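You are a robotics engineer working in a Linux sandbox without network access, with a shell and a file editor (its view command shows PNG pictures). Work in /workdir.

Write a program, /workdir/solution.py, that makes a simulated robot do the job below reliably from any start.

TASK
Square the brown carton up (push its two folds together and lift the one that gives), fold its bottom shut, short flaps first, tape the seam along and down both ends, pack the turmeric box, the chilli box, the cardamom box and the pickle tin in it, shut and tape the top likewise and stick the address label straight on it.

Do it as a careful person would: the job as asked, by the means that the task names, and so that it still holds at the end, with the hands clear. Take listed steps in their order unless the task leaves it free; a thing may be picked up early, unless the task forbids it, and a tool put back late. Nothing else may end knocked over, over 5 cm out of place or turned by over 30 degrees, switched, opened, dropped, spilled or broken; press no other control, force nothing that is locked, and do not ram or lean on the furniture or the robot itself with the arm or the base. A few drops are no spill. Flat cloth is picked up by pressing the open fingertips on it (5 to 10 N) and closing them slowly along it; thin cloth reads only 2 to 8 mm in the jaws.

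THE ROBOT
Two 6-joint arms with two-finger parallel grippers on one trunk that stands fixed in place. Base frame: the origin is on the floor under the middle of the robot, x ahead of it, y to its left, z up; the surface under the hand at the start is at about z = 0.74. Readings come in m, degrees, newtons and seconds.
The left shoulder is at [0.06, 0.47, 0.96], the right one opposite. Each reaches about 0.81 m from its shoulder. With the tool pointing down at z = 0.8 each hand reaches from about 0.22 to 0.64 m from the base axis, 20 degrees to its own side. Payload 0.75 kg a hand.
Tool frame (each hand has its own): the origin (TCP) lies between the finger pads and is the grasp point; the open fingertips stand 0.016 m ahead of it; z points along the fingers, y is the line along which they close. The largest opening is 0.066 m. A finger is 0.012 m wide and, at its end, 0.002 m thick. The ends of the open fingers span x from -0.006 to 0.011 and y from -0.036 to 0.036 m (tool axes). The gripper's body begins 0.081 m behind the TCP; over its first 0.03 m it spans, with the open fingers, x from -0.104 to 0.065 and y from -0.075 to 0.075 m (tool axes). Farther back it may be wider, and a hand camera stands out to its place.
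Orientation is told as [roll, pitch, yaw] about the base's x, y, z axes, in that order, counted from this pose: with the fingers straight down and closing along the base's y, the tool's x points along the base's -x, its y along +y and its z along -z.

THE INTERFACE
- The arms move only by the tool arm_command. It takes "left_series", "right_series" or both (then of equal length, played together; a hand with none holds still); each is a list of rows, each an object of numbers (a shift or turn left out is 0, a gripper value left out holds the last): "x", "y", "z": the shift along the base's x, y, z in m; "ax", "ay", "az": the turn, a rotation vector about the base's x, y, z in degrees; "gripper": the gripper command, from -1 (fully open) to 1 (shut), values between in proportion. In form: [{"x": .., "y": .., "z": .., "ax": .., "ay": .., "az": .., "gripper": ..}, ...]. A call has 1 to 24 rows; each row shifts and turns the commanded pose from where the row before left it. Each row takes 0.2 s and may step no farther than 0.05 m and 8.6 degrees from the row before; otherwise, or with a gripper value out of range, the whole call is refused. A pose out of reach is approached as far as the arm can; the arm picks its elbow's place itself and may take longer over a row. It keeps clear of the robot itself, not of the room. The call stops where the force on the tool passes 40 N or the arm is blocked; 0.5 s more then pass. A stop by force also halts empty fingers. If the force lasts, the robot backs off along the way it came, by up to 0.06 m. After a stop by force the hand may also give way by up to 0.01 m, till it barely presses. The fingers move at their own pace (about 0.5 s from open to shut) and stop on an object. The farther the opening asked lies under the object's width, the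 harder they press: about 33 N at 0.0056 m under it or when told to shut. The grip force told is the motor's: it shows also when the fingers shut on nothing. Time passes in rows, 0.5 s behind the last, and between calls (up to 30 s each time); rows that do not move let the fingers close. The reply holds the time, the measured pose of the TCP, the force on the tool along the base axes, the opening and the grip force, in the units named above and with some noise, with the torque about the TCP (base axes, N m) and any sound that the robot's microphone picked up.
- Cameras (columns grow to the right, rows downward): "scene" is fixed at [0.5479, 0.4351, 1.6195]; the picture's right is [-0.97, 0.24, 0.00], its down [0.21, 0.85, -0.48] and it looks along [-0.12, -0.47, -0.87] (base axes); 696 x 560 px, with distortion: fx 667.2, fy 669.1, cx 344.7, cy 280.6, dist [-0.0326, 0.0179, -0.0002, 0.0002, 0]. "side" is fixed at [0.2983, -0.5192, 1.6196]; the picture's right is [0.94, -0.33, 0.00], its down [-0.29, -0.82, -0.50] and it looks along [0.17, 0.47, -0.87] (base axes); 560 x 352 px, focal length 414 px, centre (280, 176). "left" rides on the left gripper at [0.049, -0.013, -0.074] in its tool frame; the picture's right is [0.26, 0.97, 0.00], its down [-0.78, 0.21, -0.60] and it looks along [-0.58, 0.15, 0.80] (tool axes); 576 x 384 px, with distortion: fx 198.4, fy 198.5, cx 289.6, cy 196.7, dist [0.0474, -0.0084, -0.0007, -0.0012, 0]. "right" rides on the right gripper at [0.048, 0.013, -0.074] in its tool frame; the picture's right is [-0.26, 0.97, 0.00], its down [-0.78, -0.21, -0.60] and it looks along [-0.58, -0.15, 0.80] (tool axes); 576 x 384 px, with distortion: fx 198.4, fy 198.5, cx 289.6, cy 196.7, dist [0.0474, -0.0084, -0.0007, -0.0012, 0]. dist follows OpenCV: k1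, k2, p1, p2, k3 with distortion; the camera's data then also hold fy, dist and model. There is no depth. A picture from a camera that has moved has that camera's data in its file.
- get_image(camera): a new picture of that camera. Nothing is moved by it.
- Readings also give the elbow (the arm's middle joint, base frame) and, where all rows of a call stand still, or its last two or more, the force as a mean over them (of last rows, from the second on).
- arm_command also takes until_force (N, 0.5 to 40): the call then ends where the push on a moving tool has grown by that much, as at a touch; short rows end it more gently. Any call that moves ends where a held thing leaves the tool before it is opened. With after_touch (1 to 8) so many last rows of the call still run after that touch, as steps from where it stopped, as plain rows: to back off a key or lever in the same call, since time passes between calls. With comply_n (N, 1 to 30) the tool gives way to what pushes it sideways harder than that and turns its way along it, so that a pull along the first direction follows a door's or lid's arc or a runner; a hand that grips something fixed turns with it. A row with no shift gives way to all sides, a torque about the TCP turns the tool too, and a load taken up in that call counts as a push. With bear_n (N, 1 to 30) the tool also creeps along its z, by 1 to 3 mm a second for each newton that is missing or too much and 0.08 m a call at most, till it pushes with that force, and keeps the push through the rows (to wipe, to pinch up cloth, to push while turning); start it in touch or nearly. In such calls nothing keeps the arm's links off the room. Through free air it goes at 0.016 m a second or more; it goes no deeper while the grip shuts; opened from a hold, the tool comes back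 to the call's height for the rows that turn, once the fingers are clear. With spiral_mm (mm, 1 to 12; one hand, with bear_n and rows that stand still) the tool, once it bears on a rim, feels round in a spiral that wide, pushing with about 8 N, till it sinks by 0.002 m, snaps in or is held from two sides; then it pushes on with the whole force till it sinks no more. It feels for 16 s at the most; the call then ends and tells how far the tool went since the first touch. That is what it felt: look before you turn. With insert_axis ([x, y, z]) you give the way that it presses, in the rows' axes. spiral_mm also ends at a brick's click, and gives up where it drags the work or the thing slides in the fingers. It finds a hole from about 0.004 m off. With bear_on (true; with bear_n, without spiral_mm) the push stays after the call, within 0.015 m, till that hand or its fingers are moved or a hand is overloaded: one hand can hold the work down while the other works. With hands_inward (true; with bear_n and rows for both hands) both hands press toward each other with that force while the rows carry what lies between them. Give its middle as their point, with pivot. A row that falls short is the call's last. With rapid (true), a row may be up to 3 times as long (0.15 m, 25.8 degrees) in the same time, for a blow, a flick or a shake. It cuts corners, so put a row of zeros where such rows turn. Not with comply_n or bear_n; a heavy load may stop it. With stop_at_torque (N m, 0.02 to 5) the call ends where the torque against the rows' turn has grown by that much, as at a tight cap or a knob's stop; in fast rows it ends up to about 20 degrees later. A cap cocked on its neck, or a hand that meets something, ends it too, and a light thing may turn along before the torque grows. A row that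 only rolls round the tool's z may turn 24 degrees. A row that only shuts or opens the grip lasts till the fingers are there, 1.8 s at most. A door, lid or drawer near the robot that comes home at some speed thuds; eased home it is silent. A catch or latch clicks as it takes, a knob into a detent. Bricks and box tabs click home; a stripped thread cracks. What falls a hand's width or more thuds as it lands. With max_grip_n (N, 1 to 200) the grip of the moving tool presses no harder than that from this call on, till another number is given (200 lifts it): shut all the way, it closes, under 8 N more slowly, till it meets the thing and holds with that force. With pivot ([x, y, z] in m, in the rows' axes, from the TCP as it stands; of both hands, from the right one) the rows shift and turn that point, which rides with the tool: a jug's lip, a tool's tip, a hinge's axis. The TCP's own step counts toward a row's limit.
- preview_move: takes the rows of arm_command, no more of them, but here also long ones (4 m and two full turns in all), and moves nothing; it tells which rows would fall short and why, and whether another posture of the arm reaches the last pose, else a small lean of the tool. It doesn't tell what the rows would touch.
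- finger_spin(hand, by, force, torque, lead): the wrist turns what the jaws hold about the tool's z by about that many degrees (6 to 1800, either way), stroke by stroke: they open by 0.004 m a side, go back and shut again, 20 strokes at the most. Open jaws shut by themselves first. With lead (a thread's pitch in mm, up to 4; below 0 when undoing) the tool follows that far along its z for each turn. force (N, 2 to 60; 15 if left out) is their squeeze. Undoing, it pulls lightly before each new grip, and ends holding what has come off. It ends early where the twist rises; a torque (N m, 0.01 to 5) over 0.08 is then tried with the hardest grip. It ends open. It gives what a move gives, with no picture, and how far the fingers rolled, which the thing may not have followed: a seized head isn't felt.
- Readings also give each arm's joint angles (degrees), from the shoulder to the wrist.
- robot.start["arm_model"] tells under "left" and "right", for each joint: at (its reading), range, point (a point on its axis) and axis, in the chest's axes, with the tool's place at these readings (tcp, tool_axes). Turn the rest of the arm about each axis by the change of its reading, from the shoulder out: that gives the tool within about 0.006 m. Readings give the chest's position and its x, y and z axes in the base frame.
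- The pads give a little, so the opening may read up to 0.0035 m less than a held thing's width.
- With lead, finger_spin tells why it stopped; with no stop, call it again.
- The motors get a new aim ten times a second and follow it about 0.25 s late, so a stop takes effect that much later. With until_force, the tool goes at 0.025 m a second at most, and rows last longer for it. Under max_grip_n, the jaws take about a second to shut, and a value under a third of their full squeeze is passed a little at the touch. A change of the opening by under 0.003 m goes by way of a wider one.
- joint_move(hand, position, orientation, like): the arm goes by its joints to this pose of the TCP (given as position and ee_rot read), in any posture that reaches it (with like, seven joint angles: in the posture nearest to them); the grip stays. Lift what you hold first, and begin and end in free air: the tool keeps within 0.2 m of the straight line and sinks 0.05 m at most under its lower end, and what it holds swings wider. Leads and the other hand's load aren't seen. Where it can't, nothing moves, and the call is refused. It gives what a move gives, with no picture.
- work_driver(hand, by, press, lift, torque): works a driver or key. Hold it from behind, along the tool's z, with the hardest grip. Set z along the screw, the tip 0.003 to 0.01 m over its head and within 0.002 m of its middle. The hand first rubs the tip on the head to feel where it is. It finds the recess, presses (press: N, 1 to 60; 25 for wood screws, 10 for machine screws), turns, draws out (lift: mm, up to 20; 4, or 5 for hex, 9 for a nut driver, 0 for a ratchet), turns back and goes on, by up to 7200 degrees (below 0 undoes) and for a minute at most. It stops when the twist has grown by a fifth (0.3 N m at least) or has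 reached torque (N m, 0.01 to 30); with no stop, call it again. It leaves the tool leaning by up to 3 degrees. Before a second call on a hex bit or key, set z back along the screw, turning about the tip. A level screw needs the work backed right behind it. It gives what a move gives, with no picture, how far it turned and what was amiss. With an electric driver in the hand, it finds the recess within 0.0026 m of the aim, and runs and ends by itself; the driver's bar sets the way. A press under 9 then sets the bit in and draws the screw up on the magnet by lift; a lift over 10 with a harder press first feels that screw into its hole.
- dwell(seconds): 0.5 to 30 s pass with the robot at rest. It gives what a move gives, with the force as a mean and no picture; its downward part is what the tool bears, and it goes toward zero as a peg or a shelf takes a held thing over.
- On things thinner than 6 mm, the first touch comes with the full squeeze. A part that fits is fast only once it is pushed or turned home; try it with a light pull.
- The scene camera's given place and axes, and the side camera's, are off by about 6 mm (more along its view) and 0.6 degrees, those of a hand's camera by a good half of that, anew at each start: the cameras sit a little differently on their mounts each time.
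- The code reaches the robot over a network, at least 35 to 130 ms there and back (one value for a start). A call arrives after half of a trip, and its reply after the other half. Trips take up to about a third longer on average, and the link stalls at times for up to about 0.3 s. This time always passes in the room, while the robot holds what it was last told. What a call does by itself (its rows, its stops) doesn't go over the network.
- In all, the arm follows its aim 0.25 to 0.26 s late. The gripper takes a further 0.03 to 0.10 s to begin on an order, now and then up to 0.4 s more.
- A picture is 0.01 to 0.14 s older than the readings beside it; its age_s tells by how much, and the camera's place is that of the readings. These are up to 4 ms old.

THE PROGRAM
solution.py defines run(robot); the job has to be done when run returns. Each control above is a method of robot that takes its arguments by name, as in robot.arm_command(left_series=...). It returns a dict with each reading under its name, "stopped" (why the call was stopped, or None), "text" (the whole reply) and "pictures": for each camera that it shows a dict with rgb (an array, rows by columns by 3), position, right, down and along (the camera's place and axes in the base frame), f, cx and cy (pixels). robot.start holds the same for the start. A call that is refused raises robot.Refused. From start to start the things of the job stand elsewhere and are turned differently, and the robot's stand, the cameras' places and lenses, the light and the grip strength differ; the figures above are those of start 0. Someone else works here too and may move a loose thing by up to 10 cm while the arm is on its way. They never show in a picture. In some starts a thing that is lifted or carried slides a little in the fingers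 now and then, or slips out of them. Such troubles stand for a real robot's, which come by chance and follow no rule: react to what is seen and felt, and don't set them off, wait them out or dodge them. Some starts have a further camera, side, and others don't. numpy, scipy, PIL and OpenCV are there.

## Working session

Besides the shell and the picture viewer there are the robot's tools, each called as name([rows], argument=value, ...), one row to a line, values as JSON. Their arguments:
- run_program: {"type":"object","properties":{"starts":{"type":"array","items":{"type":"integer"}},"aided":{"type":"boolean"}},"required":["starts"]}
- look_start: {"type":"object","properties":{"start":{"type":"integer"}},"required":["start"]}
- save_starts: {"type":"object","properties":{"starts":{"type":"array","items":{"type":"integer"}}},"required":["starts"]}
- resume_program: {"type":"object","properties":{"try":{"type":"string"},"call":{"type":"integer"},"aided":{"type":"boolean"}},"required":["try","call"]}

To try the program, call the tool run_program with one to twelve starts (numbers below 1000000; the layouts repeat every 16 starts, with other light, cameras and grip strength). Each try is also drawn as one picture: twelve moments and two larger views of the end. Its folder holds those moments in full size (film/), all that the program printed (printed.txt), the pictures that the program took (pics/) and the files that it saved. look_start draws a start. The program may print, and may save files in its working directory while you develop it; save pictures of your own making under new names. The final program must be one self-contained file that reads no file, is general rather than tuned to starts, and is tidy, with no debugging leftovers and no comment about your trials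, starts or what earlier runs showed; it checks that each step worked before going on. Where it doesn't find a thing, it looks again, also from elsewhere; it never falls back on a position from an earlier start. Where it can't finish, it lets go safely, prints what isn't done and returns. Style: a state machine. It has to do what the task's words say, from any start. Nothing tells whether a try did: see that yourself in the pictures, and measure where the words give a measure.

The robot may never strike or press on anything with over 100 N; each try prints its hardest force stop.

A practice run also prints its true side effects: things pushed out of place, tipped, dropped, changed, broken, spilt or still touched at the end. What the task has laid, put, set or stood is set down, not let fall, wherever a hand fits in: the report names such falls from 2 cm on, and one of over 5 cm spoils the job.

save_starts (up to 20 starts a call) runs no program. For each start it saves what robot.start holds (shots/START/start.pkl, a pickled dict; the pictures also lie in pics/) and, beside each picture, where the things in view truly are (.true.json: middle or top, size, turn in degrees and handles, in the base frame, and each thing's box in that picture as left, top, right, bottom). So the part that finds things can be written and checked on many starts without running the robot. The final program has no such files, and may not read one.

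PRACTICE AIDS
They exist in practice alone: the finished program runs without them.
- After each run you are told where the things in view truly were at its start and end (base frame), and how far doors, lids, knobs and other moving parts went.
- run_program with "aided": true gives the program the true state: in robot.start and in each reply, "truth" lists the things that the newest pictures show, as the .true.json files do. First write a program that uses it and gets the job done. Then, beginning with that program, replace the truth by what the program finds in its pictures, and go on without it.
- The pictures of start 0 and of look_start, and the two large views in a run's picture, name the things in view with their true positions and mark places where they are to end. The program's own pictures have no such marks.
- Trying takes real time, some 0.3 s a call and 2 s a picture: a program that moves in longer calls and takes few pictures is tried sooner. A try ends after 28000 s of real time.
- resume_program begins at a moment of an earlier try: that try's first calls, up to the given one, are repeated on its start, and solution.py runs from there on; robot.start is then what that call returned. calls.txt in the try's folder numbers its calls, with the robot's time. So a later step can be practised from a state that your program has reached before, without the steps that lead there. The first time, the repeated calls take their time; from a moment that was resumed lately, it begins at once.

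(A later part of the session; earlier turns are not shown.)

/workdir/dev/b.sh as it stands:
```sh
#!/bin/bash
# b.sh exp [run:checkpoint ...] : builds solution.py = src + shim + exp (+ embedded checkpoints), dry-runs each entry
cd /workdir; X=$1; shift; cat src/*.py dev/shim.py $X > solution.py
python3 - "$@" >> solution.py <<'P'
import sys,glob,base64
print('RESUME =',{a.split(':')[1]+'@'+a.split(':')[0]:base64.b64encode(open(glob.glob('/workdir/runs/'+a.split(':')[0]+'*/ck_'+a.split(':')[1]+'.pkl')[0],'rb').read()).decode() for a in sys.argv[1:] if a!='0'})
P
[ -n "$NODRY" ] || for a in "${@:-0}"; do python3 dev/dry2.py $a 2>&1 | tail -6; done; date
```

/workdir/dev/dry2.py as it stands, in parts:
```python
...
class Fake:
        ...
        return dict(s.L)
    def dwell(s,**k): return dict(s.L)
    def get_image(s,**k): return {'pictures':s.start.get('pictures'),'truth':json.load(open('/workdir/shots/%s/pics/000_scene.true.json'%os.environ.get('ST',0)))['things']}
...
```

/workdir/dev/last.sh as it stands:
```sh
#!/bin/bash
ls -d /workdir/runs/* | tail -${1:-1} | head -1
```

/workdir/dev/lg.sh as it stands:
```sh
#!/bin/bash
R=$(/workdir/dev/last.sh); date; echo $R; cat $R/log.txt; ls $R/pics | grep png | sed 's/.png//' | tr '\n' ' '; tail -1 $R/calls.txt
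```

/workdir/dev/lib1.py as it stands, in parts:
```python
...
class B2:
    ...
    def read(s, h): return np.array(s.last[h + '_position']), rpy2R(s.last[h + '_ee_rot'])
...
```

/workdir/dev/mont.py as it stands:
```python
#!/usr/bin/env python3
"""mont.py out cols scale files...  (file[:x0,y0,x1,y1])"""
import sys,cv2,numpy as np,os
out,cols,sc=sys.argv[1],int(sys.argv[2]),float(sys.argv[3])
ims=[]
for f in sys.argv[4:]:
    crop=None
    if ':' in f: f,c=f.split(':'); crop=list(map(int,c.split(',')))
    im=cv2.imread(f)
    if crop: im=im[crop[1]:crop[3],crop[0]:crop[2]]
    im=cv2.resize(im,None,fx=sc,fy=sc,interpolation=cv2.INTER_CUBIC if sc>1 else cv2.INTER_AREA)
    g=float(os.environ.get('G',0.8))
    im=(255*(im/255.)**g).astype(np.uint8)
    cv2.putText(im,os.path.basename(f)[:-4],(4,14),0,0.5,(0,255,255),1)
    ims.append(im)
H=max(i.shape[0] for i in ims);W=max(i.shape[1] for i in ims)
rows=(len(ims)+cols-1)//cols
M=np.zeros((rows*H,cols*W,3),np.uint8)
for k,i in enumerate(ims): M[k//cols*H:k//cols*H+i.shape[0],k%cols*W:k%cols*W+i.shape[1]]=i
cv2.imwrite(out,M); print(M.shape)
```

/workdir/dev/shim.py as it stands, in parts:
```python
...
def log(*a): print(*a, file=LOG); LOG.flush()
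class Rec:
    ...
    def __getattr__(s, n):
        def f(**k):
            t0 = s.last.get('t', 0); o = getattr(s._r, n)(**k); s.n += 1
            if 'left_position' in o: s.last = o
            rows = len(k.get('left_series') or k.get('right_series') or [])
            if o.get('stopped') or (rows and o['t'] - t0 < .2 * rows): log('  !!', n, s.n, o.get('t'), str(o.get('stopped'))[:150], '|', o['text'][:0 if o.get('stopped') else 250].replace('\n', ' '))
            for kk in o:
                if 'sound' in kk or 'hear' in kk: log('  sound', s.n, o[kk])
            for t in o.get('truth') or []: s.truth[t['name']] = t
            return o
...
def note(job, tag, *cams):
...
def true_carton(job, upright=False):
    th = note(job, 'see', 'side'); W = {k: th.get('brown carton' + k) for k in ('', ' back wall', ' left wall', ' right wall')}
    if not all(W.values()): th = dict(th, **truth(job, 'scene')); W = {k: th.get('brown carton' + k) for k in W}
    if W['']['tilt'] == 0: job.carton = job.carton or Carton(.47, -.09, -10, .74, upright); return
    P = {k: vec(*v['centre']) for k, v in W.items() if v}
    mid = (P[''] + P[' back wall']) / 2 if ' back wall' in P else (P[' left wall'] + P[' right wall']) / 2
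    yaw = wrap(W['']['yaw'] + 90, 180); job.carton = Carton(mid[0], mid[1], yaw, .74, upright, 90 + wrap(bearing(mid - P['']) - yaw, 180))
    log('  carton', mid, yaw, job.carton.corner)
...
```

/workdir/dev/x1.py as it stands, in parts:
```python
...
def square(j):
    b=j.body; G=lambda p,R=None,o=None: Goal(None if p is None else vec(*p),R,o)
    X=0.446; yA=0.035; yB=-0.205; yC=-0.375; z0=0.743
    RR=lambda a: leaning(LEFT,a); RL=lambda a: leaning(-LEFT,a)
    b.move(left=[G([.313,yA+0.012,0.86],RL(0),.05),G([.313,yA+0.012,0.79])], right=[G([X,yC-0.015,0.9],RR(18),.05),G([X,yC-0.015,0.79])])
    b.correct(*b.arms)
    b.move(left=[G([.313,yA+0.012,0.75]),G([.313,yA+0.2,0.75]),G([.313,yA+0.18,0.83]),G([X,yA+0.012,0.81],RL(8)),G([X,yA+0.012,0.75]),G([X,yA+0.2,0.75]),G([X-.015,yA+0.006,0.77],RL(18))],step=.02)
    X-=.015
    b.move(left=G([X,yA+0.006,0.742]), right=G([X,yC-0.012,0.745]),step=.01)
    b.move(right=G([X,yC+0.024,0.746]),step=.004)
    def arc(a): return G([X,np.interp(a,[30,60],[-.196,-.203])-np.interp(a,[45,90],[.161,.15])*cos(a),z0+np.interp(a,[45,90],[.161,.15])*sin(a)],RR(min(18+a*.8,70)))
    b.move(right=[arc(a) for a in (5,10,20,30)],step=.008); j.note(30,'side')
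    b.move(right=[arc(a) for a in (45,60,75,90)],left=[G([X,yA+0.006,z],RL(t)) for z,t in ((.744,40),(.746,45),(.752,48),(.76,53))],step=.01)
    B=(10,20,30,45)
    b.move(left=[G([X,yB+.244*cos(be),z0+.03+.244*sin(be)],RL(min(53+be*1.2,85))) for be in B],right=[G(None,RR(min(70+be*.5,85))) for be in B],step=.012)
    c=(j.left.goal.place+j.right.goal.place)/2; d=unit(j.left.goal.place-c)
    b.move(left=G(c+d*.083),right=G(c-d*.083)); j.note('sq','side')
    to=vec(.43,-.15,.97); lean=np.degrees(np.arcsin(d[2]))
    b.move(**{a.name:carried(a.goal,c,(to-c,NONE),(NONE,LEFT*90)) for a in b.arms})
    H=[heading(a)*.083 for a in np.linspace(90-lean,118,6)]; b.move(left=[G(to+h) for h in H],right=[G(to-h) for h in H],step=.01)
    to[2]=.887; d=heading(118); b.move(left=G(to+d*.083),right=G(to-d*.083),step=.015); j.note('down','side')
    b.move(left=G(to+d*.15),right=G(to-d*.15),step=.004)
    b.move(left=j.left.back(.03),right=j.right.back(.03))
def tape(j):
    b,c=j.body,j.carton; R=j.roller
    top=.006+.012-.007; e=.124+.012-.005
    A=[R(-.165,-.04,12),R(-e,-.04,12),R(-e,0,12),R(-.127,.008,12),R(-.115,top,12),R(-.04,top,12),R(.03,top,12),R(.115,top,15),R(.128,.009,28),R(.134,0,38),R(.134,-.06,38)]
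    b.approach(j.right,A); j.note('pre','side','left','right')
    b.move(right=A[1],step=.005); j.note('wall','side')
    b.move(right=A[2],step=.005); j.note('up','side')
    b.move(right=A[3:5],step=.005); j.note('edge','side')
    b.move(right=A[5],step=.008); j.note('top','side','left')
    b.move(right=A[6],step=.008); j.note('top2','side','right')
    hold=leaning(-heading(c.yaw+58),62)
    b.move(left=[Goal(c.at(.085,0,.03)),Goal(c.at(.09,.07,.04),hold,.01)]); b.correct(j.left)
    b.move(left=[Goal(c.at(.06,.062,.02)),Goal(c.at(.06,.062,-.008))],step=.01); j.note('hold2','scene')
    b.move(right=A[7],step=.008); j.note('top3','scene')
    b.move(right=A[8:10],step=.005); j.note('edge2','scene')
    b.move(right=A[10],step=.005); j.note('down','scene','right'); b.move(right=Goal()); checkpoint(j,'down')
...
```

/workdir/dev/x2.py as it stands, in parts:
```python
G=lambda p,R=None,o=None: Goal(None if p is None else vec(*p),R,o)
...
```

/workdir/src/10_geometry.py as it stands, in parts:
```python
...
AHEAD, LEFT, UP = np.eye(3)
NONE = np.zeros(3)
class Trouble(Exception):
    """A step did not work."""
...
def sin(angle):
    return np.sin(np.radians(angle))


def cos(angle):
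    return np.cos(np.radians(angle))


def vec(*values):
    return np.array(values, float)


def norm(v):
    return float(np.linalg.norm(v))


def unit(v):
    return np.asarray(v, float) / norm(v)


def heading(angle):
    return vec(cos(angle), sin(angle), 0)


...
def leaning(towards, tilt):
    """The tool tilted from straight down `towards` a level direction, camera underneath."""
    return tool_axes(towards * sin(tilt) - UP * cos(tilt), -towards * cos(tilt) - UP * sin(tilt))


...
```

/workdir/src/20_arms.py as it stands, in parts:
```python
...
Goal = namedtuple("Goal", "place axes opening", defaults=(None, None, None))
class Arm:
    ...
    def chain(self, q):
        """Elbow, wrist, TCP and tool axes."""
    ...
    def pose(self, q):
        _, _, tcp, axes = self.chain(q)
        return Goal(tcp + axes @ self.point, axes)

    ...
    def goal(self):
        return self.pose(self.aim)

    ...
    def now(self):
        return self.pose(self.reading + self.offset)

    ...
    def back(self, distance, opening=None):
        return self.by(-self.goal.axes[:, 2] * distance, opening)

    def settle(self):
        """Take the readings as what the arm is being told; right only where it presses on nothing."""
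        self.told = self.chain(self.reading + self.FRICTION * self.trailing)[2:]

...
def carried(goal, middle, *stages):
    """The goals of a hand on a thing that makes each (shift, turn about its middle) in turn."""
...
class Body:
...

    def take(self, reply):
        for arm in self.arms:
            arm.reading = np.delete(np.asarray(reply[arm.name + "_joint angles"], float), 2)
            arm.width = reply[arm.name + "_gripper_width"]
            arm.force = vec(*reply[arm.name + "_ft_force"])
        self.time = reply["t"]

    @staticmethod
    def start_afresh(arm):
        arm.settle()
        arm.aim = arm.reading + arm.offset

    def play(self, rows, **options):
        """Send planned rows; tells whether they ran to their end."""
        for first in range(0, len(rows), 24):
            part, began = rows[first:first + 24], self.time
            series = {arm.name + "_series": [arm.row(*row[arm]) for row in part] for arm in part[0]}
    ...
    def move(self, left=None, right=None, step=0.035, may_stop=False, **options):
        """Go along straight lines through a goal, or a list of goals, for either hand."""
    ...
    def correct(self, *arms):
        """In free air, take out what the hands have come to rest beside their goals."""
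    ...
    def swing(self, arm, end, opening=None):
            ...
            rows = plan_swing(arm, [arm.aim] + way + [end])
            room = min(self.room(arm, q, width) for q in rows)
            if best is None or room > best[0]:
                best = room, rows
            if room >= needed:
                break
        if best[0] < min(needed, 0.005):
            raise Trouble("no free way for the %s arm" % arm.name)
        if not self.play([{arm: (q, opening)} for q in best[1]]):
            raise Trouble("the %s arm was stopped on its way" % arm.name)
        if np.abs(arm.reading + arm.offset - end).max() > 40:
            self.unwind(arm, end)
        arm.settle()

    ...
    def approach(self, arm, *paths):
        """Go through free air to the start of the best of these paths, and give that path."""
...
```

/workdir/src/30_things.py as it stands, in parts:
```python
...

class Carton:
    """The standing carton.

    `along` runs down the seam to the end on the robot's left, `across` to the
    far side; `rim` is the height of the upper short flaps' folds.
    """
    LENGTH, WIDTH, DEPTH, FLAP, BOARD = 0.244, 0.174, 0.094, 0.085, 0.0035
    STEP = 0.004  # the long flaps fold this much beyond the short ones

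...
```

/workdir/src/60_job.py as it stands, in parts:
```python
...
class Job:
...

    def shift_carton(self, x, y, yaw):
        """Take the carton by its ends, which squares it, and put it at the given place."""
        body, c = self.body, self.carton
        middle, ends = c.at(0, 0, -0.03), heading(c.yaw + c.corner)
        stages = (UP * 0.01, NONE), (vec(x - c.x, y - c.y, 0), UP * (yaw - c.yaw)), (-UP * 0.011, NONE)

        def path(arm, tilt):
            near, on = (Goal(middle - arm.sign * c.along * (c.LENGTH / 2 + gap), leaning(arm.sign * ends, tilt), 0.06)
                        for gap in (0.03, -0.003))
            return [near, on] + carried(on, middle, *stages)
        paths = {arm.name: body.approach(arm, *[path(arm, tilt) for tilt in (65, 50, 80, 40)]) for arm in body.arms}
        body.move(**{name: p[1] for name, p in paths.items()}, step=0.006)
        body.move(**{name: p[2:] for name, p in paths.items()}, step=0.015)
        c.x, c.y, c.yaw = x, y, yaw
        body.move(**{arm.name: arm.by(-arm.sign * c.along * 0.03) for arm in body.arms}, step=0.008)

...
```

```bash
cd /workdir && python3 - <<'P'
s=open('src/20_arms.py').read()
a=s.index("        if not self.play([{arm: (q, opening)} for q in best[1]]):"); b=s.index("    @staticmethod\n    def choose")
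s=s[:a]+'''        bent = np.array([abs(q[4] - arm.offset[4]) > 14 for q in best[1]])
        for rows in np.split(best[1], np.flatnonzero(np.diff(bent)) + 1):
            if abs(rows[0][4] - arm.offset[4]) <= 14:
                self.by_joints(arm, rows[-1])
            elif not self.play([{arm: (q, opening)} for q in rows]):
                raise Trouble("the %s arm was stopped on its way" % arm.name)
        arm.settle()

    def by_joints(self, arm, q):
        """Go straight to a posture by the joints, as the wrist must where it is nearly stretched."""
        tcp, axes = arm.chain(q - arm.offset)[2:]
        told = Rotation.from_matrix(axes @ np.diag([-1.0, 1, -1])).as_euler("xyz", degrees=True)
        self.take(self.robot.joint_move(hand=arm.name, position=tcp.tolist(), orientation=told.tolist(),
                                        like=np.insert(q - arm.offset, 2, 0).tolist()))
        arm.aim, arm.told = q, (tcp, axes)

'''+s[b:]
open('src/20_arms.py','w').write(s)

s=open('src/30_things.py').read()
s=s.replace('''class Carton:''','''class Flat(namedtuple("Flat", "x y yaw table")):
    """The flat carton, from the middle of the fold that lies on the table; `yaw` points to its top flaps."""
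    LONG, SHORT = 0.24, 0.17  # to the left fold and to the right one

    @property
    def along(self):
        return heading(self.yaw + 90)

    def at(self, along, ahead, up):
        return vec(self.x, self.y, self.table + up) + self.along * along + heading(self.yaw) * ahead


class Carton:''')
open('src/30_things.py','w').write(s)

s=open('src/60_job.py').read()
s=s.replace('''    def shift_carton(self''','''    def square_up(self):
        """Push the folds together till the carton buckles, lift the right one, and stand the carton on its top."""
        body, flat = self.body, self.flat

        def left(along, up, tilt):
            return Goal(flat.at(along, 0, up), leaning(-flat.along, tilt), 0.05)

        def right(along, up, tilt):
            return Goal(flat.at(along, 0, up), leaning(flat.along, tilt), 0.05)

        def span():
            return norm(self.left.now.place - self.right.now.place)
        body.approach(self.left, [left(0.256, 0.04, 18), left(0.256, 0.002, 18)])
        body.approach(self.right, [right(-0.186, 0.04, 22), right(-0.186, 0.004, 22)])
        body.move(left=[left(0.256, 0.002, 18), left(0.244, 0.002, 18)], right=right(-0.186, 0.004, 22), step=0.008)
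        body.move(right=right(-0.148, 0.006, 22), step=0.004)
        shut = span()
        self.note("push")
        body.move(left=left(0.236, 0.017, 52), right=right(-0.128, 0.055, 17), step=0.003)
        self.note(("lift", shut - span()), "side")
        for more in (0.006, 0.014, 0.022):
            body.move(left=left(0.238 - more / 2, 0.018, 54 + more * 200), right=right(-0.128 + more, 0.075, 25), step=0.004)
            self.note(("more", shut - span()), "side")
            if shut - span() > 0.007:
                break
        else:
            raise Trouble("the carton did not open")
        arc = [right(push - radius * cos(angle), 0.003 + radius * sin(angle), 0.75 * angle) for angle, radius, push in
               ((45, 0.161, 0.016), (60, 0.158, 0.008), (75, 0.154, 0.004), (90, 0.15, 0.002))]
        body.move(left=left(0.244, 0.02, 54), right=arc, step=0.01)
        self.note("90", "side")
        lifts = (10, 20, 30, 45)
        body.move(left=[left(0.244 * cos(a), 0.033 + 0.244 * sin(a), min(53 + 1.2 * a, 85)) for a in lifts],
                  right=[right(0.002, 0.153, min(70 + a / 2, 85)) for a in lifts], step=0.012)
        middle = (self.left.goal.place + self.right.goal.place) / 2
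        line = unit(self.left.goal.place - middle)
        body.move(left=Goal(middle + line * 0.083), right=Goal(middle - line * 0.083))
        self.note("sq", "side")
        high = vec(0.43, -0.15, self.table + 0.23)
        body.move(**{arm.name: carried(arm.goal, middle, (high - middle, -UP * flat.yaw), (NONE, LEFT * 90))
                     for arm in body.arms})
        lines = [heading(a) for a in np.linspace(90 - np.degrees(np.arcsin(line[2])), 118, 6)]
        body.move(left=[Goal(high + d * 0.083) for d in lines], right=[Goal(high - d * 0.083) for d in lines], step=0.01)
        low, line = high - UP * 0.083, lines[-1]
        body.move(left=Goal(low + line * 0.083), right=Goal(low - line * 0.083), step=0.015)
        self.note("down", "side")
        body.move(left=Goal(low + line * 0.15), right=Goal(low - line * 0.15), step=0.004)
        body.move(left=self.left.back(0.03), right=self.right.back(0.03))

    def shift_carton(self''')
open('src/60_job.py','w').write(s)

s=open('dev/x1.py').read()
a=s.index("    X=0.446; yA"); b=s.index("def tape(j)")
s=s[:a]+'''    X=0.446; yA=0.035; RL=lambda a: leaning(-LEFT,a)
    b.move(left=[G([.313,yA+0.012,0.86],RL(0),.05),G([.313,yA+0.012,0.79])])
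    b.correct(j.left)
    b.move(left=[G([.313,yA+0.012,0.75]),G([.313,yA+0.2,0.75]),G([.313,yA+0.18,0.83]),G([X,yA+0.012,0.81],RL(8)),G([X,yA+0.012,0.75]),G([X,yA+0.2,0.75]),G([X-.015,yA+0.016,0.79],RL(18))],step=.02)
    j.flat=Flat(.436,-.205,0,.74); j.square_up()
'''+s[b:]
open('dev/x1.py','w').write(s)
s=open('dev/dry2.py').read()
s=s.replace("    def dwell(s","""    def joint_move(s,hand,like,**k):
        s.q[hand]=np.delete(like,2); s.c[hand]=s.A[hand].pose(s.q[hand]); s.L[hand+'_joint angles']=like; s.L['t']+=2; return dict(s.L)
    def dwell(s""")
open('dev/dry2.py','w').write(s)
s=open('dev/shim.py').read()
s=s.replace("o['text'][:0 if o.get('stopped') else 250].replace('\\n', ' '))","'' if o.get('stopped') else o['text'][-350:].replace('\\n', ' '))\n            if n == 'joint_move': log('  jm', np.int32(k['like']), np.int32(o[k['hand'] + '_joint angles']), round(o['t'] - t0, 1))")
s=s.replace("""    if W['']['tilt'] == 0: job.carton""","""    assert W['']['tilt'] > 45 or 'DRY' in globals(), 'carton is flat'
    if W['']['tilt'] == 0: job.carton""")
open('dev/shim.py','w').write(s)
P
dev/b.sh dev/x1.py; grep jm /tmp/dry/log.txt
```

```text
dry ok, t 245.4
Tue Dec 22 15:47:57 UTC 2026
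  jm [ 43  25   0  79 -37  -8  36] [ 43  25   0  79 -37  -8  36] 2.0
  jm [ 46  22   0  83 -12   5 -10] [ 46  22   0  83 -12   5 -10] 2.0
```

run_program(starts=[0], aided=true)

```text
start 0: the program ran to its end; ended at 227 s after 142 calls; force stops 0; side effects: pa carton back bottom is still touched; pa gun is still touched; picture: runs/034_start0/film.png
truly, at the start (base frame, m): brown carton middle [0.446, -0.085, 0.742], turned -90.0 degrees; turmeric box middle [0.313, 0.108, 0.757], turned -90.0 degrees; brown carton inside top [0.401, -0.085, 0.828], turned -90.0 degrees; chilli box middle [0.371, 0.229, 0.757], turned -142.0 degrees; cardamom box middle [0.453, 0.101, 0.755], turned 70.0 degrees; pickle tin middle [0.473, 0.26, 0.761], turned 174.0 degrees; address label middle [0.566, 0.165, 0.815], turned -90.0 degrees; brown carton left bottom flap middle [0.356, -0.05, 0.749], turned to 0.0 degrees (shut 90.0, open 0.0); brown carton front bottom flap middle [0.352, -0.085, 0.742], turned to 0.0 degrees (shut 90.0, open 0.0); brown carton left wall middle [0.446, -0.05, 0.749], turned to 2.0 degrees (shut 90.0, open 0.0); brown carton back bottom flap middle [0.352, -0.255, 0.752], turned to 0.0 degrees (shut 90.0, open 0.0); brown carton back wall middle [0.446, -0.255, 0.752], turned to 178.0 degrees (shut 90.0, open 0.0); brown carton left top flap middle [0.536, -0.05, 0.749], turned to 0.0 degrees (shut 90.0, open 0.0); brown carton front top flap middle [0.54, -0.085, 0.742], turned to 0.0 degrees (shut 90.0, open 0.0); brown carton back top flap middle [0.54, -0.255, 0.752], turned to 0.0 degrees (shut 90.0, open 0.0); label feeder middle [0.592, 0.165, 0.777], turned -90.0 degrees
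truly, at the end (base frame, m): brown carton middle [0.331, -0.194, 0.876], turned -70.0 degrees; turmeric box middle [0.349, 0.232, 0.757], turned -24.0 degrees; brown carton inside top [0.413, -0.164, 0.921], turned -70.0 degrees; chilli box middle [0.366, 0.293, 0.757], turned 175.0 degrees; cardamom box middle [0.445, 0.253, 0.755], turned 73.0 degrees; pickle tin middle [0.48, 0.31, 0.761], turned 160.0 degrees; address label middle [0.566, 0.165, 0.815], turned -90.0 degrees; brown carton left bottom flap middle [0.386, -0.089, 0.923], turned to 90.4 degrees (shut 90.0, open 0.0); brown carton back bottom flap middle [0.453, -0.147, 0.927], turned to 90.3 degrees (shut 90.0, open 0.0); red tape gun middle [0.353, -0.004, 1.107], turned -69.0 degrees; brown carton back wall middle [0.494, -0.133, 0.876], turned to 89.4 degrees (shut 90.0, open 0.0); brown carton left wall middle [0.371, -0.049, 0.876], turned to 90.6 degrees (shut 90.0, open 0.0); brown carton front bottom flap middle [0.372, -0.179, 0.927], turned to 90.2 degrees (shut 90.0, open 0.0); brown carton right bottom flap middle [0.439, -0.238, 0.915], turned to 101.3 degrees (shut 90.0, open 0.0); brown carton back top flap middle [0.492, -0.133, 0.783], turned to 2.1 degrees (shut 90.0, open 0.0); brown carton left top flap middle [0.371, -0.049, 0.786], turned to -0.2 degrees (shut 90.0, open 0.0)
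truly, parts that move: brown carton left bottom flap turns from 90 (shut) to 0 (open) degrees: 0 at the start, 0 to 128.2 on the way, 90.4 at the end; brown carton front bottom flap turns from 90 (shut) to 0 (open) degrees: 0 at the start, -0.6 to 90.3 on the way, 90.2 at the end; brown carton left wall turns from 90 (shut) to 0 (open) degrees: 2 at the start, 2 to 135 on the way, 90.6 at the end; brown carton back bottom flap turns from 90 (shut) to 0 (open) degrees: 0 at the start, 0 to 90.4 on the way, 90.3 at the end; brown carton back wall turns from 90 (shut) to 0 (open) degrees: 178 at the start, 45 to 178 on the way, 89.4 at the end; brown carton left top flap turns from 90 (shut) to 0 (open) degrees: 0 at the start, -0.3 to 0 on the way, -0.2 at the end; brown carton front top flap turns from 90 (shut) to 0 (open) degrees: 0 at the start, 0 to 3 on the way, 3 at the end; brown carton back top flap turns from 90 (shut) to 0 (open) degrees: 0 at the start, -2 to 5.8 on the way, 2.1 at the end
```

```bash
cd /workdir && dev/lg.sh | sed 's/| pe gun \[0.455.*//'
```

```text
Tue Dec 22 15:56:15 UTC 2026
/workdir/runs/034_start0
* push call 12 t 28.1 
   l [0.441 0.046 0.744] e [5 7 2] [0 0 0] F [-5  9  6] q [ 41  50  70  19  50 -54] w 0.0501
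   r [ 0.441 -0.37   0.744] e [  5 -17  -2] [-1 -1 -1] F [-5 -8  0] q [   4   30  113   32   41 -110] w 0.0499
* ('lift', 0.008243812471710465) call 14 t 32.3  lw=23 | carton [0.451, -0.084, 0.753] y-91.0 t5 
   l [0.451 0.04  0.764] e [15  9  7] [ 0 -2  1] F [ 5  4 11] q [  32   48   89   86   42 -122] w 0.0501
   r [ 0.445 -0.368  0.794] e [  9 -35  -1] [-1 -1 -2] F [ -3 -17  -3] q [  8  22 111  18  47 -94] w 0.0502
* ('more', 0.01834318286079084) call 16 t 34.1  lw=33 | carton [0.451, -0.086, 0.756] y-91.0 t7 
   l [0.45  0.037 0.77 ] e [14  7 12] [ 0 -3  1] F [-1  5 15] q [  32   48   89   91   45 -127] w 0.0506
   r [ 0.448 -0.359  0.818] e [ 12 -32   3] [-2 -2 -2] F [  5 -14   2] q [   5   20  111   28   50 -102] w 0.0497
* 90 call 18 t 38.2  lw=96 | carton [0.449, -0.084, 0.758] y-91.0 t7
   l [0.446 0.041 0.77 ] e [10  2 10] [-1 -2  1] F [ 7 -3 -1] q [  32   47   90   90   44 -126] w 0.0502
   r [ 0.442 -0.209  0.89 ] e [ 6 -6 -3] [-1  0 -1] F [ 1 -1  3] q [  10   26  112   78   68 -131] w 0.0497
* sq call 21 t 43.5  lw=135 | carton [0.446, -0.105, 0.845] y-96.0 t56
   l [ 0.45  -0.034  0.942] e [14  4 -2] [0 1 2] F [-7 11  3] q [  35   41   85  114   59 -130] w 0.0502
   r [ 0.444 -0.205  0.89 ] e [ 8 -8 -5] [-1  0 -2] F [-3 -5 -5] q [   8   35  112   91   82 -144] w 0.0497
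* down call 25 t 52.3  lw=135 | carton [0.36, -0.183, 0.876] y-110.0 t90
   l [ 0.395 -0.077  0.882] e [ 4  0 -5] [3 1 1] F [-7  7  3] q [ 41  51  82 119  64 -47] w 0.0501
   r [ 0.477 -0.231  0.886] e [ 8 -8 -1] [-1  1 -1] F [-7 -5  6] q [  4  45  97  85  92 -48] w 0.05
== checkpoint stood call 28 t 57.9
* see call 29 t 57.9  lw=101 | carton [0.351, -0.145, 0.876] y-102.0 t90
   l [0.369 0.012 0.891] e [7 0 4] [3 0 2] F [ 5 -4 -5] q [ 35  41 105 119  73 -57] w 0.0501
   r [ 0.507 -0.312  0.883] e [ 4  0 -4] [-1  1  0] F [-9  1  4] q [ -5  49  87  77  99 -44] w 0.0501
  carton [ 0.4375 -0.1455  0.876 ] -12.0 101.66881421158462
  jm [ 21  15   0  90 -52 -10  40] [ 21  16   0  90 -53  -9  41] 1.3
* see call 42 t 82.8  lw=99 | carton [0.344, -0.214, 0.876] y-70.0 t90
   l [ 0.372 -0.03   0.894] e [3 0 2] [ 1 -1  0] F [ 3 -6 -6] q [ 56  32 112   2 -41   0] w 0.06
   r [ 0.471 -0.309  0.888] e [ 0  1 -4] [0 1 0] F [-11   0   1] q [   0   45   73   48  105 -127] w 0.0599
  carton [ 0.42  -0.172  0.876] 20.0 98.92642583525361
== checkpoint placed call 43 t 83.7
  jm [ 35   0   0 109   2  13   2] [ 35   2   0 110   1  13   3] 1.4
* short call 51 t 99.7 
   l [ 0.398 -0.111  0.909] e [ 1 -1  4] [-1  0  0] F [ 1 -2  6] q [ 55  42  60  15  41 -18] w 0.06
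   r [ 0.44  -0.23   0.905] e [-3  4  0] [0 0 0] F [1 0 5] q [  12   27   93   47   79 -115] w 0.0599
* pinch call 58 t 117.9 
   l [ 0.421 -0.074  0.909] e [-4 -6 11] [-2 -1  0] F [ 1 -3  8] q [ 51  38  68  22  37 -28] w 0.0253
   r [ 0.472 -0.278  0.891] e [-2  0 -2] [0 0 0] F [-2  0  5] q [ 26  14 101  -5  51  10] w 0.0069
== checkpoint short call 61 t 121.5
* fold right call 67 t 134.5  fbf=68 lbf=127 lw=92 rbf=101 | carton [0.333, -0.197, 0.876] y-71.0 t90
   l [ 0.419 -0.074  0.907] e [-5 -6  9] [-1 -1  0] F [ 1 -2  6] q [ 51  38  69  22  37 -28] w 0.025
   r [ 0.428 -0.278  0.949] e [ 0 -1  3] [ 1 -1  0] F [-7  0  5] q [  0  38  96  71 108 -62] w 0.0024
  jm [ 43  23   0  82 -36  -9  35] [ 43  23   0  82 -38  -9  37] 1.2
* fold left call 76 t 148.3  bbf=69 fbf=70 lbf=89 lw=91 rbf=101 | carton [0.33, -0.197, 0.876] y-71.0 t90
   l [ 0.412 -0.063  0.949] e [0 3 3] [ 1  1 -2] F [ 1 -1  4] q [ 47  36  98 -28 -44 -47] w 0.0026
   r [ 0.426 -0.276  0.947] e [-1  1  2] [ 1 -1  0] F [-2  0  3] q [  0  38  96  71 108 -62] w 0.0025
* creased call 80 t 152.3  bbf=34 fbf=70 lbf=88 lw=91 rbf=101 | carton [0.33, -0.197, 0.877] y-70.0 t90
   l [ 0.411 -0.003  0.981] e [-1  0  6] [ 0  0 -1] F [ 4 -4 -4] q [ 42  26 109 -33 -49 -10] w 0.0254
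   r [ 0.426 -0.276  0.946] e [-1  1  1] [ 1 -1  0] F [-2  1  3] q [  0  38  96  71 108 -62] w 0.0025
  jm [ 27  -1   0 106 -20   7  -2] [ 27   0   0 106 -19   6  -3] 1.3
* straddle call 87 t 166.4  bbf=52 fbf=70 lbf=88 lw=91 rbf=101 | carton [0.329, -0.197, 0.876] y-70.0 t90
   l [ 0.405 -0.088  0.96 ] e [11  8 13] [-1 -1  1] F [2 1 8] q [ 53  34  66  17  40 -20] w 0.0658
   r [ 0.426 -0.276  0.946] e [-2  1  0] [1 0 1] F [-2  0  3] q [  0  38  96  71 108 -62] w 0.0025
* held call 91 t 170.4  bbf=77 fbf=85 lbf=89 lw=90 rbf=101 | carton [0.328, -0.198, 0.876] y-70.0 t90
   l [ 0.405 -0.093  0.941] e [12  3 30] [-3 -3  1] F [ 4 -2 15] q [ 54  35  69  19  34 -22] w 0.0657
   r [ 0.441 -0.32   0.943] e [-2  0 -2] [0 0 0] F [-8  1  2] q [ -5  41  91  67 112 -60] w 0.0127
== checkpoint held call 92 t 171.3
* gun call 99 t 183.0  bbf=87 fbf=89 lbf=89 lw=90 rbf=101 | carton [0.327, -0.198, 0.876] y-70.0 t90 | pe gun [0.457, -0.509, 0.905] y10.0 t23
   l [ 0.402 -0.094  0.936] e [ 9  3 25] [-3 -2  1] F [ 1 -1 11] q [ 54  35  69  19  34 -22] w 0.0653
   r [ 0.413 -0.532  0.918] e [ 0 -1 -4] [0 1 0] F [  0   0 -10] q [-11   0 118   3  52 -22] w 0.0217
  roller [-0.1544 -0.0325  0.1076] [-0.1596 -0.0349  0.1049]
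== checkpoint gun call 100 t 183.9
* pre call 107 t 193.5  bbf=88 fbf=90 ftf=3 lbf=90 lw=90 rbf=101 | carton [0.327, -0.198, 0.876] y-70.0 t90 | pe gun [0.481, -0.35, 1.03] y-58.0 t92
   l [ 0.402 -0.093  0.934] e [ 9  3 23] [-3 -2  1] F [ 1  0 11] q [ 54  36  69  19  34 -22] w 0.0653
   r [ 0.476 -0.329  0.882] e [ 0 -2 -1] [0 0 0] F [-1 -2 -4] q [  25  -12  116  -33   25 -155] w 0.0217
* wall call 109 t 195.7  bbf=88 fbf=90 lbf=90 lw=90 rbf=101 | carton [0.327, -0.198, 0.876] y-70.0 t90 | pe gun [0.47, -0.318, 1.025] y-63.0 t91
   l [ 0.402 -0.093  0.934] e [ 9  3 23] [-3 -2  1] F [ 1  0 10] q [ 54  36  69  19  34 -22] w 0.0653
   r [ 0.462 -0.3    0.876] e [-2 -4 -7] [-1  1  0] F [-5 -5 -6] q [  32  -10  115  -42   29 -144] w 0.0217
* up call 111 t 197.9  bbf=88 fbf=90 lbf=90 lw=90 rbf=101 | carton [0.327, -0.198, 0.876] y-70.0 t90 | pe gun [0.47, -0.318, 1.067] y-61.0 t92
   l [ 0.402 -0.093  0.934] e [ 9  3 23] [-3 -2  1] F [ 1  0 12] q [ 54  36  69  19  34 -22] w 0.0653
   r [ 0.464 -0.298  0.918] e [ 0 -3 -5] [-1  0  0] F [  0   0 -10] q [  32  -12  109  -35   35 -152] w 0.0217
* edge call 113 t 199.6  bbf=88 fbf=90 lbf=90 lw=90 rbf=101 | carton [0.327, -0.198, 0.876] y-70.0 t90 | pe gun [0.468, -0.307, 1.077] y-63.0 t92
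   l [ 0.401 -0.093  0.934] e [ 9  4 23] [-3 -2  1] F [ 1  0 11] q [ 54  36  69  19  34 -22] w 0.0653
   r [ 0.462 -0.289  0.928] e [ 3 -9 -6] [-2  0  0] F [-4 -7 -7] q [  34  -11  106  -37   39 -150] w 0.0217
  sound 114 rip
* top call 116 t 202.2  bbf=90 fbf=90 lbf=90 lw=90 rbf=101 | carton [0.327, -0.198, 0.876] y-70.0 t90 | pe gun [0.444, -0.239, 1.09] y-65.0 t90
   l [ 0.401 -0.093  0.934] e [ 8  3 23] [-3 -2  1] F [ 1 -1 10] q [ 54  36  69  19  34 -22] w 0.0652
   r [ 0.445 -0.225  0.937] e [ 11 -16   3] [-3 -1  0] F [-3 -5 -1] q [  47   -6  100  -49   48 -135] w 0.0243
  sound 117 rip, rip
* top2 call 119 t 204.7  bbf=90 fbf=90 lbf=90 lw=90 rbf=101 | carton [0.327, -0.198, 0.876] y-70.0 t90 | pe gun [0.422, -0.175, 1.09] y-65.0 t90
   l [ 0.401 -0.093  0.934] e [ 8  3 23] [-3 -2  1] F [ 2  0 11] q [ 54  36  69  19  34 -22] w 0.0652
   r [ 0.418 -0.151  0.938] e [ 8 -7  4] [-2 -1  1] F [-2 -8 -1] q [  58    0   92  -53   55 -127] w 0.0238
* hold2 call 122 t 209.6  bbf=90 fbf=90 lbf=90 lw=90 rbf=101 | carton [0.327, -0.196, 0.876] y-70.0 t90 | pe gun [0.421, -0.174, 1.091] y-65.0 t90
   l [ 0.456 -0.088  0.937] e [ 2 -2 22] [-2  0  0] F [ 0  0 11] q [ 38  53  47  68  62 -87] w 0.0098
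   r [ 0.419 -0.15   0.938] e [ 9 -6  4] [-2 -1  1] F [-1 -5 -1] q [  58    0   92  -53   55 -127] w 0.0235
  sound 123 rip, rip
* top3 call 124 t 212.5  bbf=90 fbf=90 lbf=90 lw=90 rbf=101 | carton [0.327, -0.196, 0.876] y-70.0 t90 | pe gun [0.39, -0.087, 1.09] y-66.0 t90
   l [ 0.456 -0.088  0.937] e [ 2 -2 22] [-2  0  0] F [ 0  0 12] q [ 38  53  47  68  62 -87] w 0.0098
   r [ 0.392 -0.07   0.937] e [11 -6  3] [-2 -2  0] F [-2 -9 -1] q [  69   14   75  -57   67 -124] w 0.0235
  sound 125 rip
* edge2 call 126 t 214.5  bbf=90 fbf=90 lbf=90 lw=90 rbf=101 | carton [0.327, -0.195, 0.876] y-70.0 t90 | pe gun [0.363, -0.012, 1.073] y-66.0 t90
   l [ 0.456 -0.088  0.937] e [ 2 -2 22] [-2  0  1] F [-1  1 12] q [ 38  53  47  68  62 -87] w 0.0097
   r [ 0.386 -0.053  0.927] e [11 -7  4] [-3 -2  1] F [ -3 -16  -3] q [  78   39   45  -67   86 -140] w 0.0235
  sound 127 rip
* down call 129 t 217.5  bbf=90 fbf=90 lbf=90 lw=90 rbf=101 | carton [0.328, -0.195, 0.876] y-70.0 t90 | pe gun [0.362, -0.011, 1.054] y-67.0 t83
   l [ 0.456 -0.088  0.937] e [ 2 -3 22] [-2  0  1] F [-1  1 11] q [ 38  53  47  68  62 -87] w 0.0097
   r [ 0.397 -0.053  0.901] e [23 -7 38] [-4 -5  4] F [ 0  7 19] q [  79   38   55  -72   82 -133] w 0.0274
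== checkpoint down call 130 t 218.5
== checkpoint down call 131 t 219.2
  sound 132 rip
* tilt30 call 133 t 220.2  bbf=90 fbf=90 lbf=90 lw=90 rbf=101 | carton [0.329, -0.195, 0.876] y-70.0 t90 | pe gun [0.369, -0.031, 1.067] y-66.0 t85
   l [ 0.455 -0.089  0.937] e [ 1 -3 22] [-2  0  0] F [ 0  1 11] q [ 39  53  47  68  62 -87] w 0.0097
   r [ 0.398 -0.048  0.907] e [25 -5 46] [-3 -6  3] F [ 0  9 18] q [  77   30   64  -70   76 -126] w 0.0278
* tilt20 call 136 t 221.3  bbf=90 btf=5 fbf=90 lbf=90 lw=90 rbf=101 | carton [0.336, -0.192, 0.876] y-70.0 t90 | pe gun [0.382, -0.055, 1.079] y-63.0 t87
   l [ 0.455 -0.089  0.937] e [ 1 -3 22] [-2  0  0] F [ 0  0 10] q [ 39  53  47  68  62 -87] w 0.0097
   r [ 0.403 -0.043  0.917] e [31 -5 56] [-2 -8  3] F [ 0  7 24] q [  74   20   74  -68   68 -119] w 0.0284
* out call 138 t 223.4  bbf=90 btf=5 fbf=90 lbf=91 lw=90 rbf=101 | carton [0.336, -0.192, 0.876] y-70.0 t90 | pe gun [0.385, -0.041, 1.075] y-68.0 t85
   l [ 0.454 -0.09   0.936] e [ 0 -4 21] [-2  0  0] F [ 0  0 11] q [ 39  53  47  69  62 -87] w 0.0098
   r [ 0.405 -0.034  0.91 ] e [ 43 -21  37] [-4 -7  1] F [  0 -10  14] q [  74   26   65  -66   72 -122] w 0.0305
  sound 139 rip
* away call 141 t 226.3  bbf=90 btf=2 fbf=90 lbf=90 lw=90 rbf=101 | carton [0.331, -0.194, 0.876] y-70.0 t90 | pe gun [0.353, -0.004, 1.107] y-69.0 t90
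   l [ 0.454 -0.09   0.937] e [ 0 -4 22] [-3  0  0] F [ 2 -2 12] q [ 39  53  47  69  62 -87] w 0.0098
   r [ 0.363 -0.003  0.963] e [  5   0 -10] [-2 -1  0] F [ -4 -18 -13] q [  76   34   37  -56   85 -137] w 0.0215
== checkpoint cut call 142 t 227.2
000_left 000_right 000_scene 000_side 019_side 022_side 024_side 028_side 033_side 038_side 055_side 088_scene 098_scene 102_scene 110_scene 114_scene 123_right 130_side 131_left 132_right 134_side 136_side 139_side 141_side 142_left 144_side 145_right 148_scene 150_scene 152_scene 154_scene 155_right 159_scene 161_scene 162_right 164_scene 166_scene 167_side 142 227.2 s arm_command
```

```bash
cd /workdir; P=runs/034_start0/pics; python3 dev/mont.py v/a.png 4 1.5 $(for n in 114 148 150 152 154 161 164 166; do echo $P/${n}_scene.png:150,20,430,330; done); python3 dev/mont.py v/b.png 4 2 $(for n in 130 134 136 139 141 144 167; do echo $P/${n}_side.png:170,110,380,350; done)
```

```text
(930, 1680, 3)
(960, 1680, 3)
```

View /workdir/v/a.png

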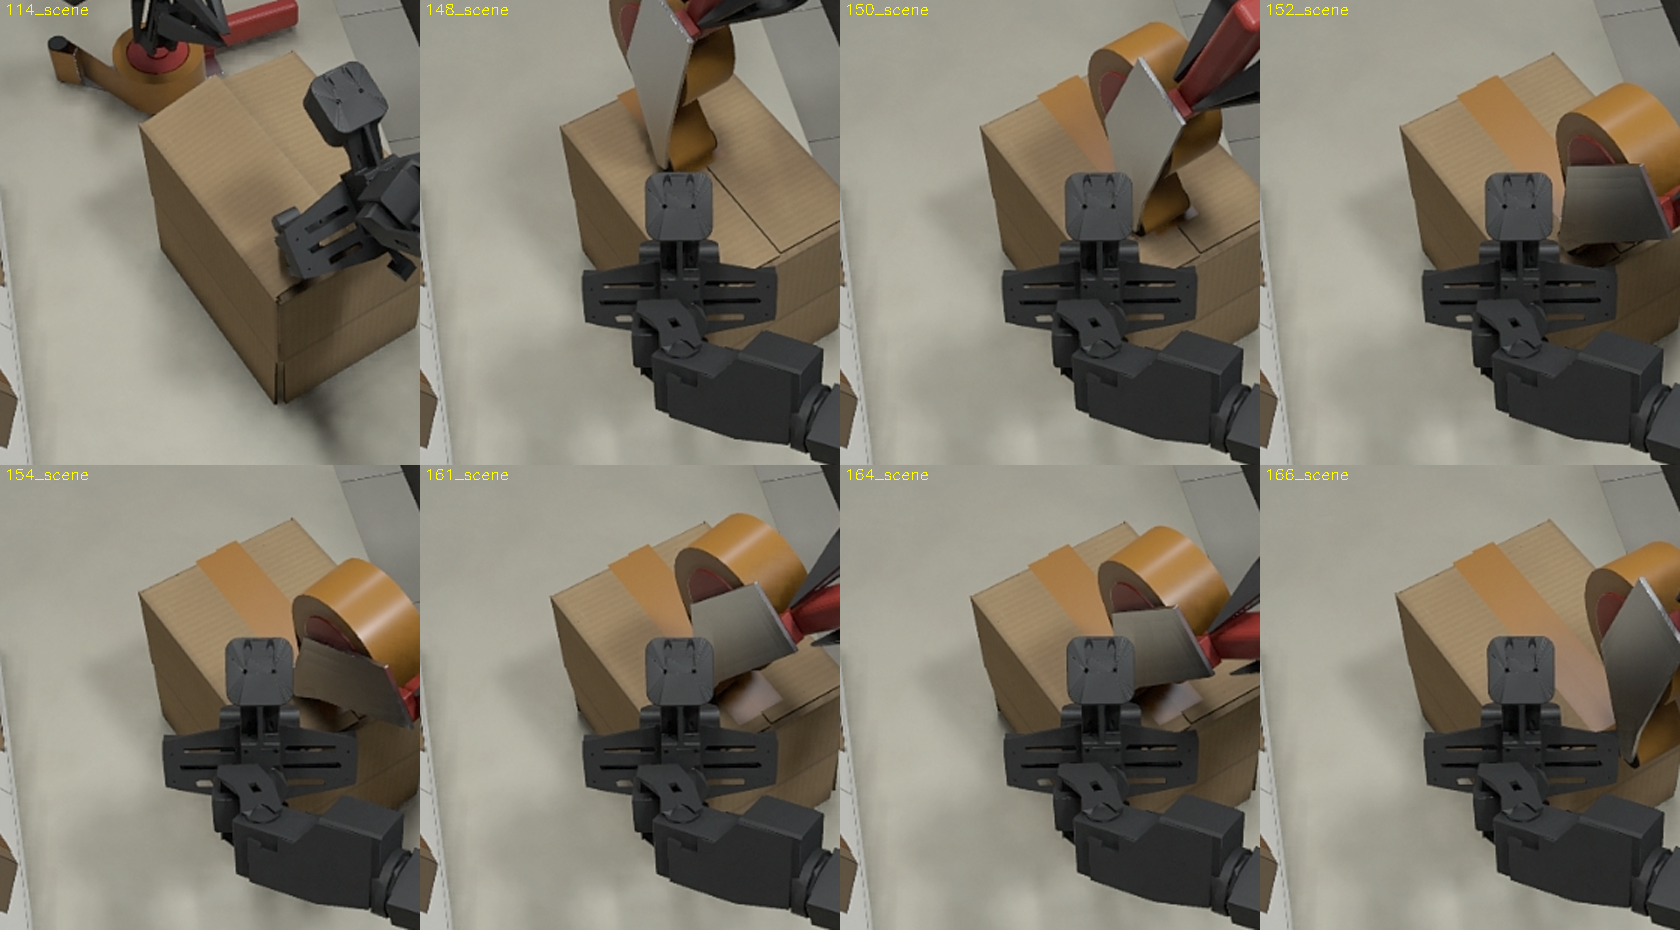

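View /workdir/v/b.png

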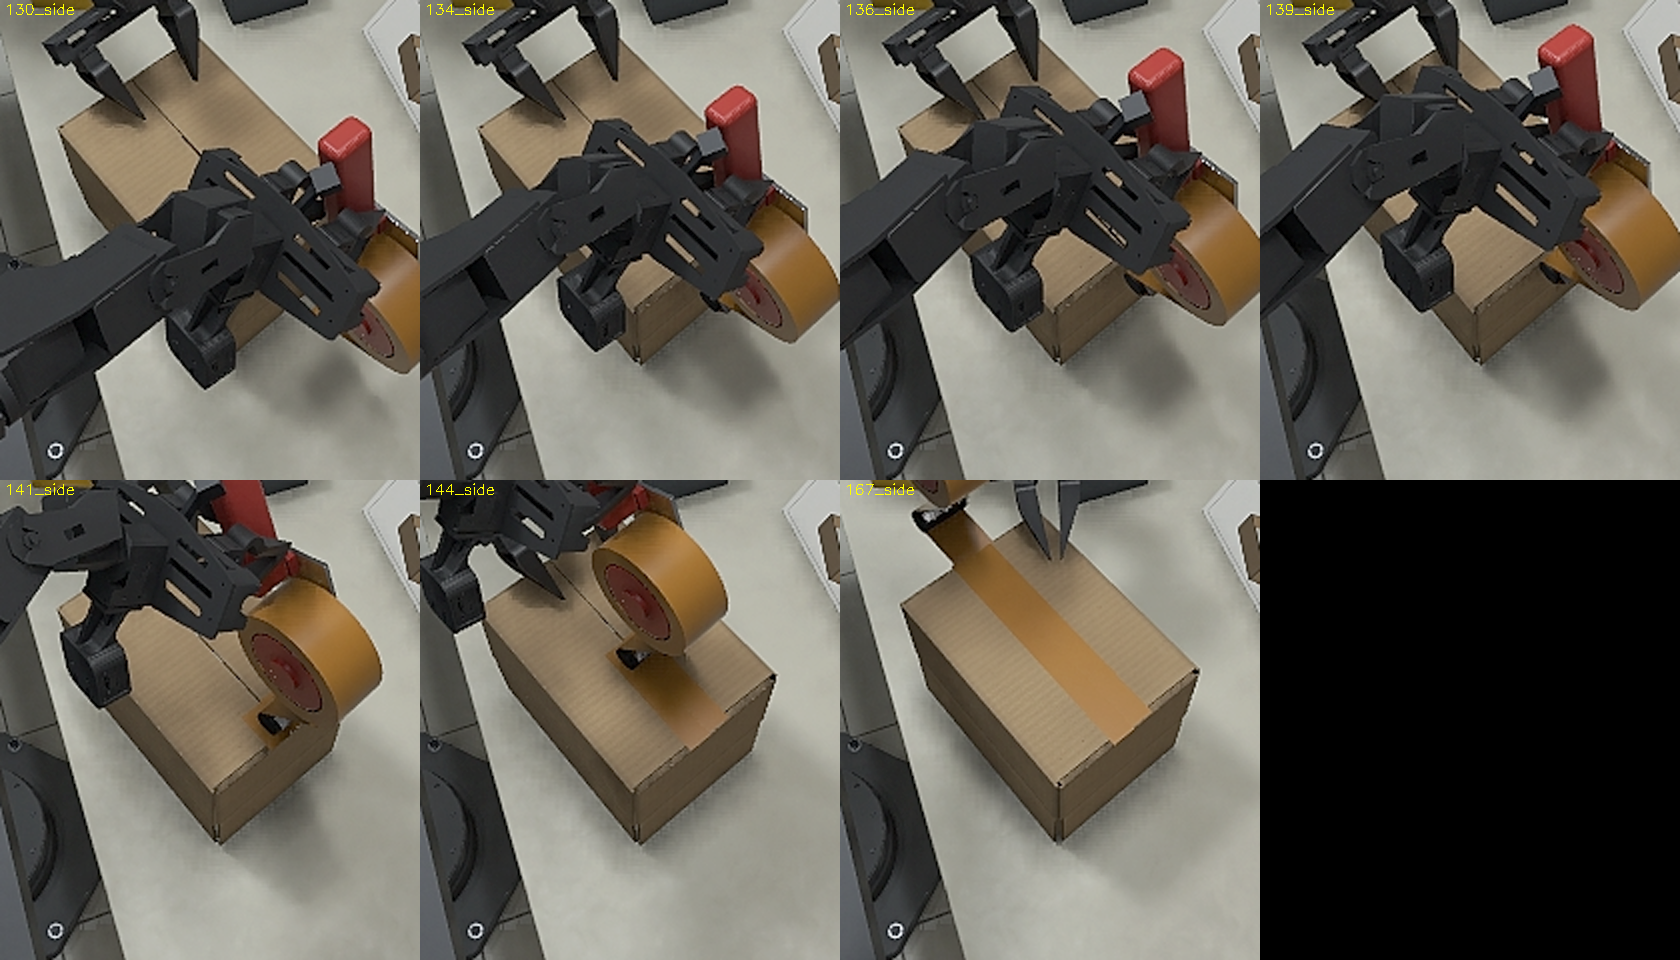

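```bash
cd /workdir && P=runs/034_start0/pics; python3 dev/mont.py v/a.png 3 1 $P/131_left.png $P/142_left.png $P/132_right.png $P/145_right.png $P/155_right.png $P/162_right.png; ls v | head -50; ls runs/002_start0/pics runs/003_start0/pics | grep png | tr '\n' ' '
```

```text
(768, 1728, 3)
a.png
b.png
m0.png
m1.png
m2.png
m3.png
000_left.png 000_right.png 000_scene.png 000_side.png 005_right.png 006_scene.png 007_side.png 009_right.png 011_right.png 015_right.png 016_scene.png 017_side.png 000_left.png 000_right.png 000_scene.png 000_side.png 005_scene.png 006_left.png 007_right.png 009_scene.png 010_left.png 011_right.png 013_scene.png 014_left.png 015_right.png 017_scene.png 019_scene.png 021_scene.png 023_scene.png 024_side.png 025_left.png 026_right.png 
```

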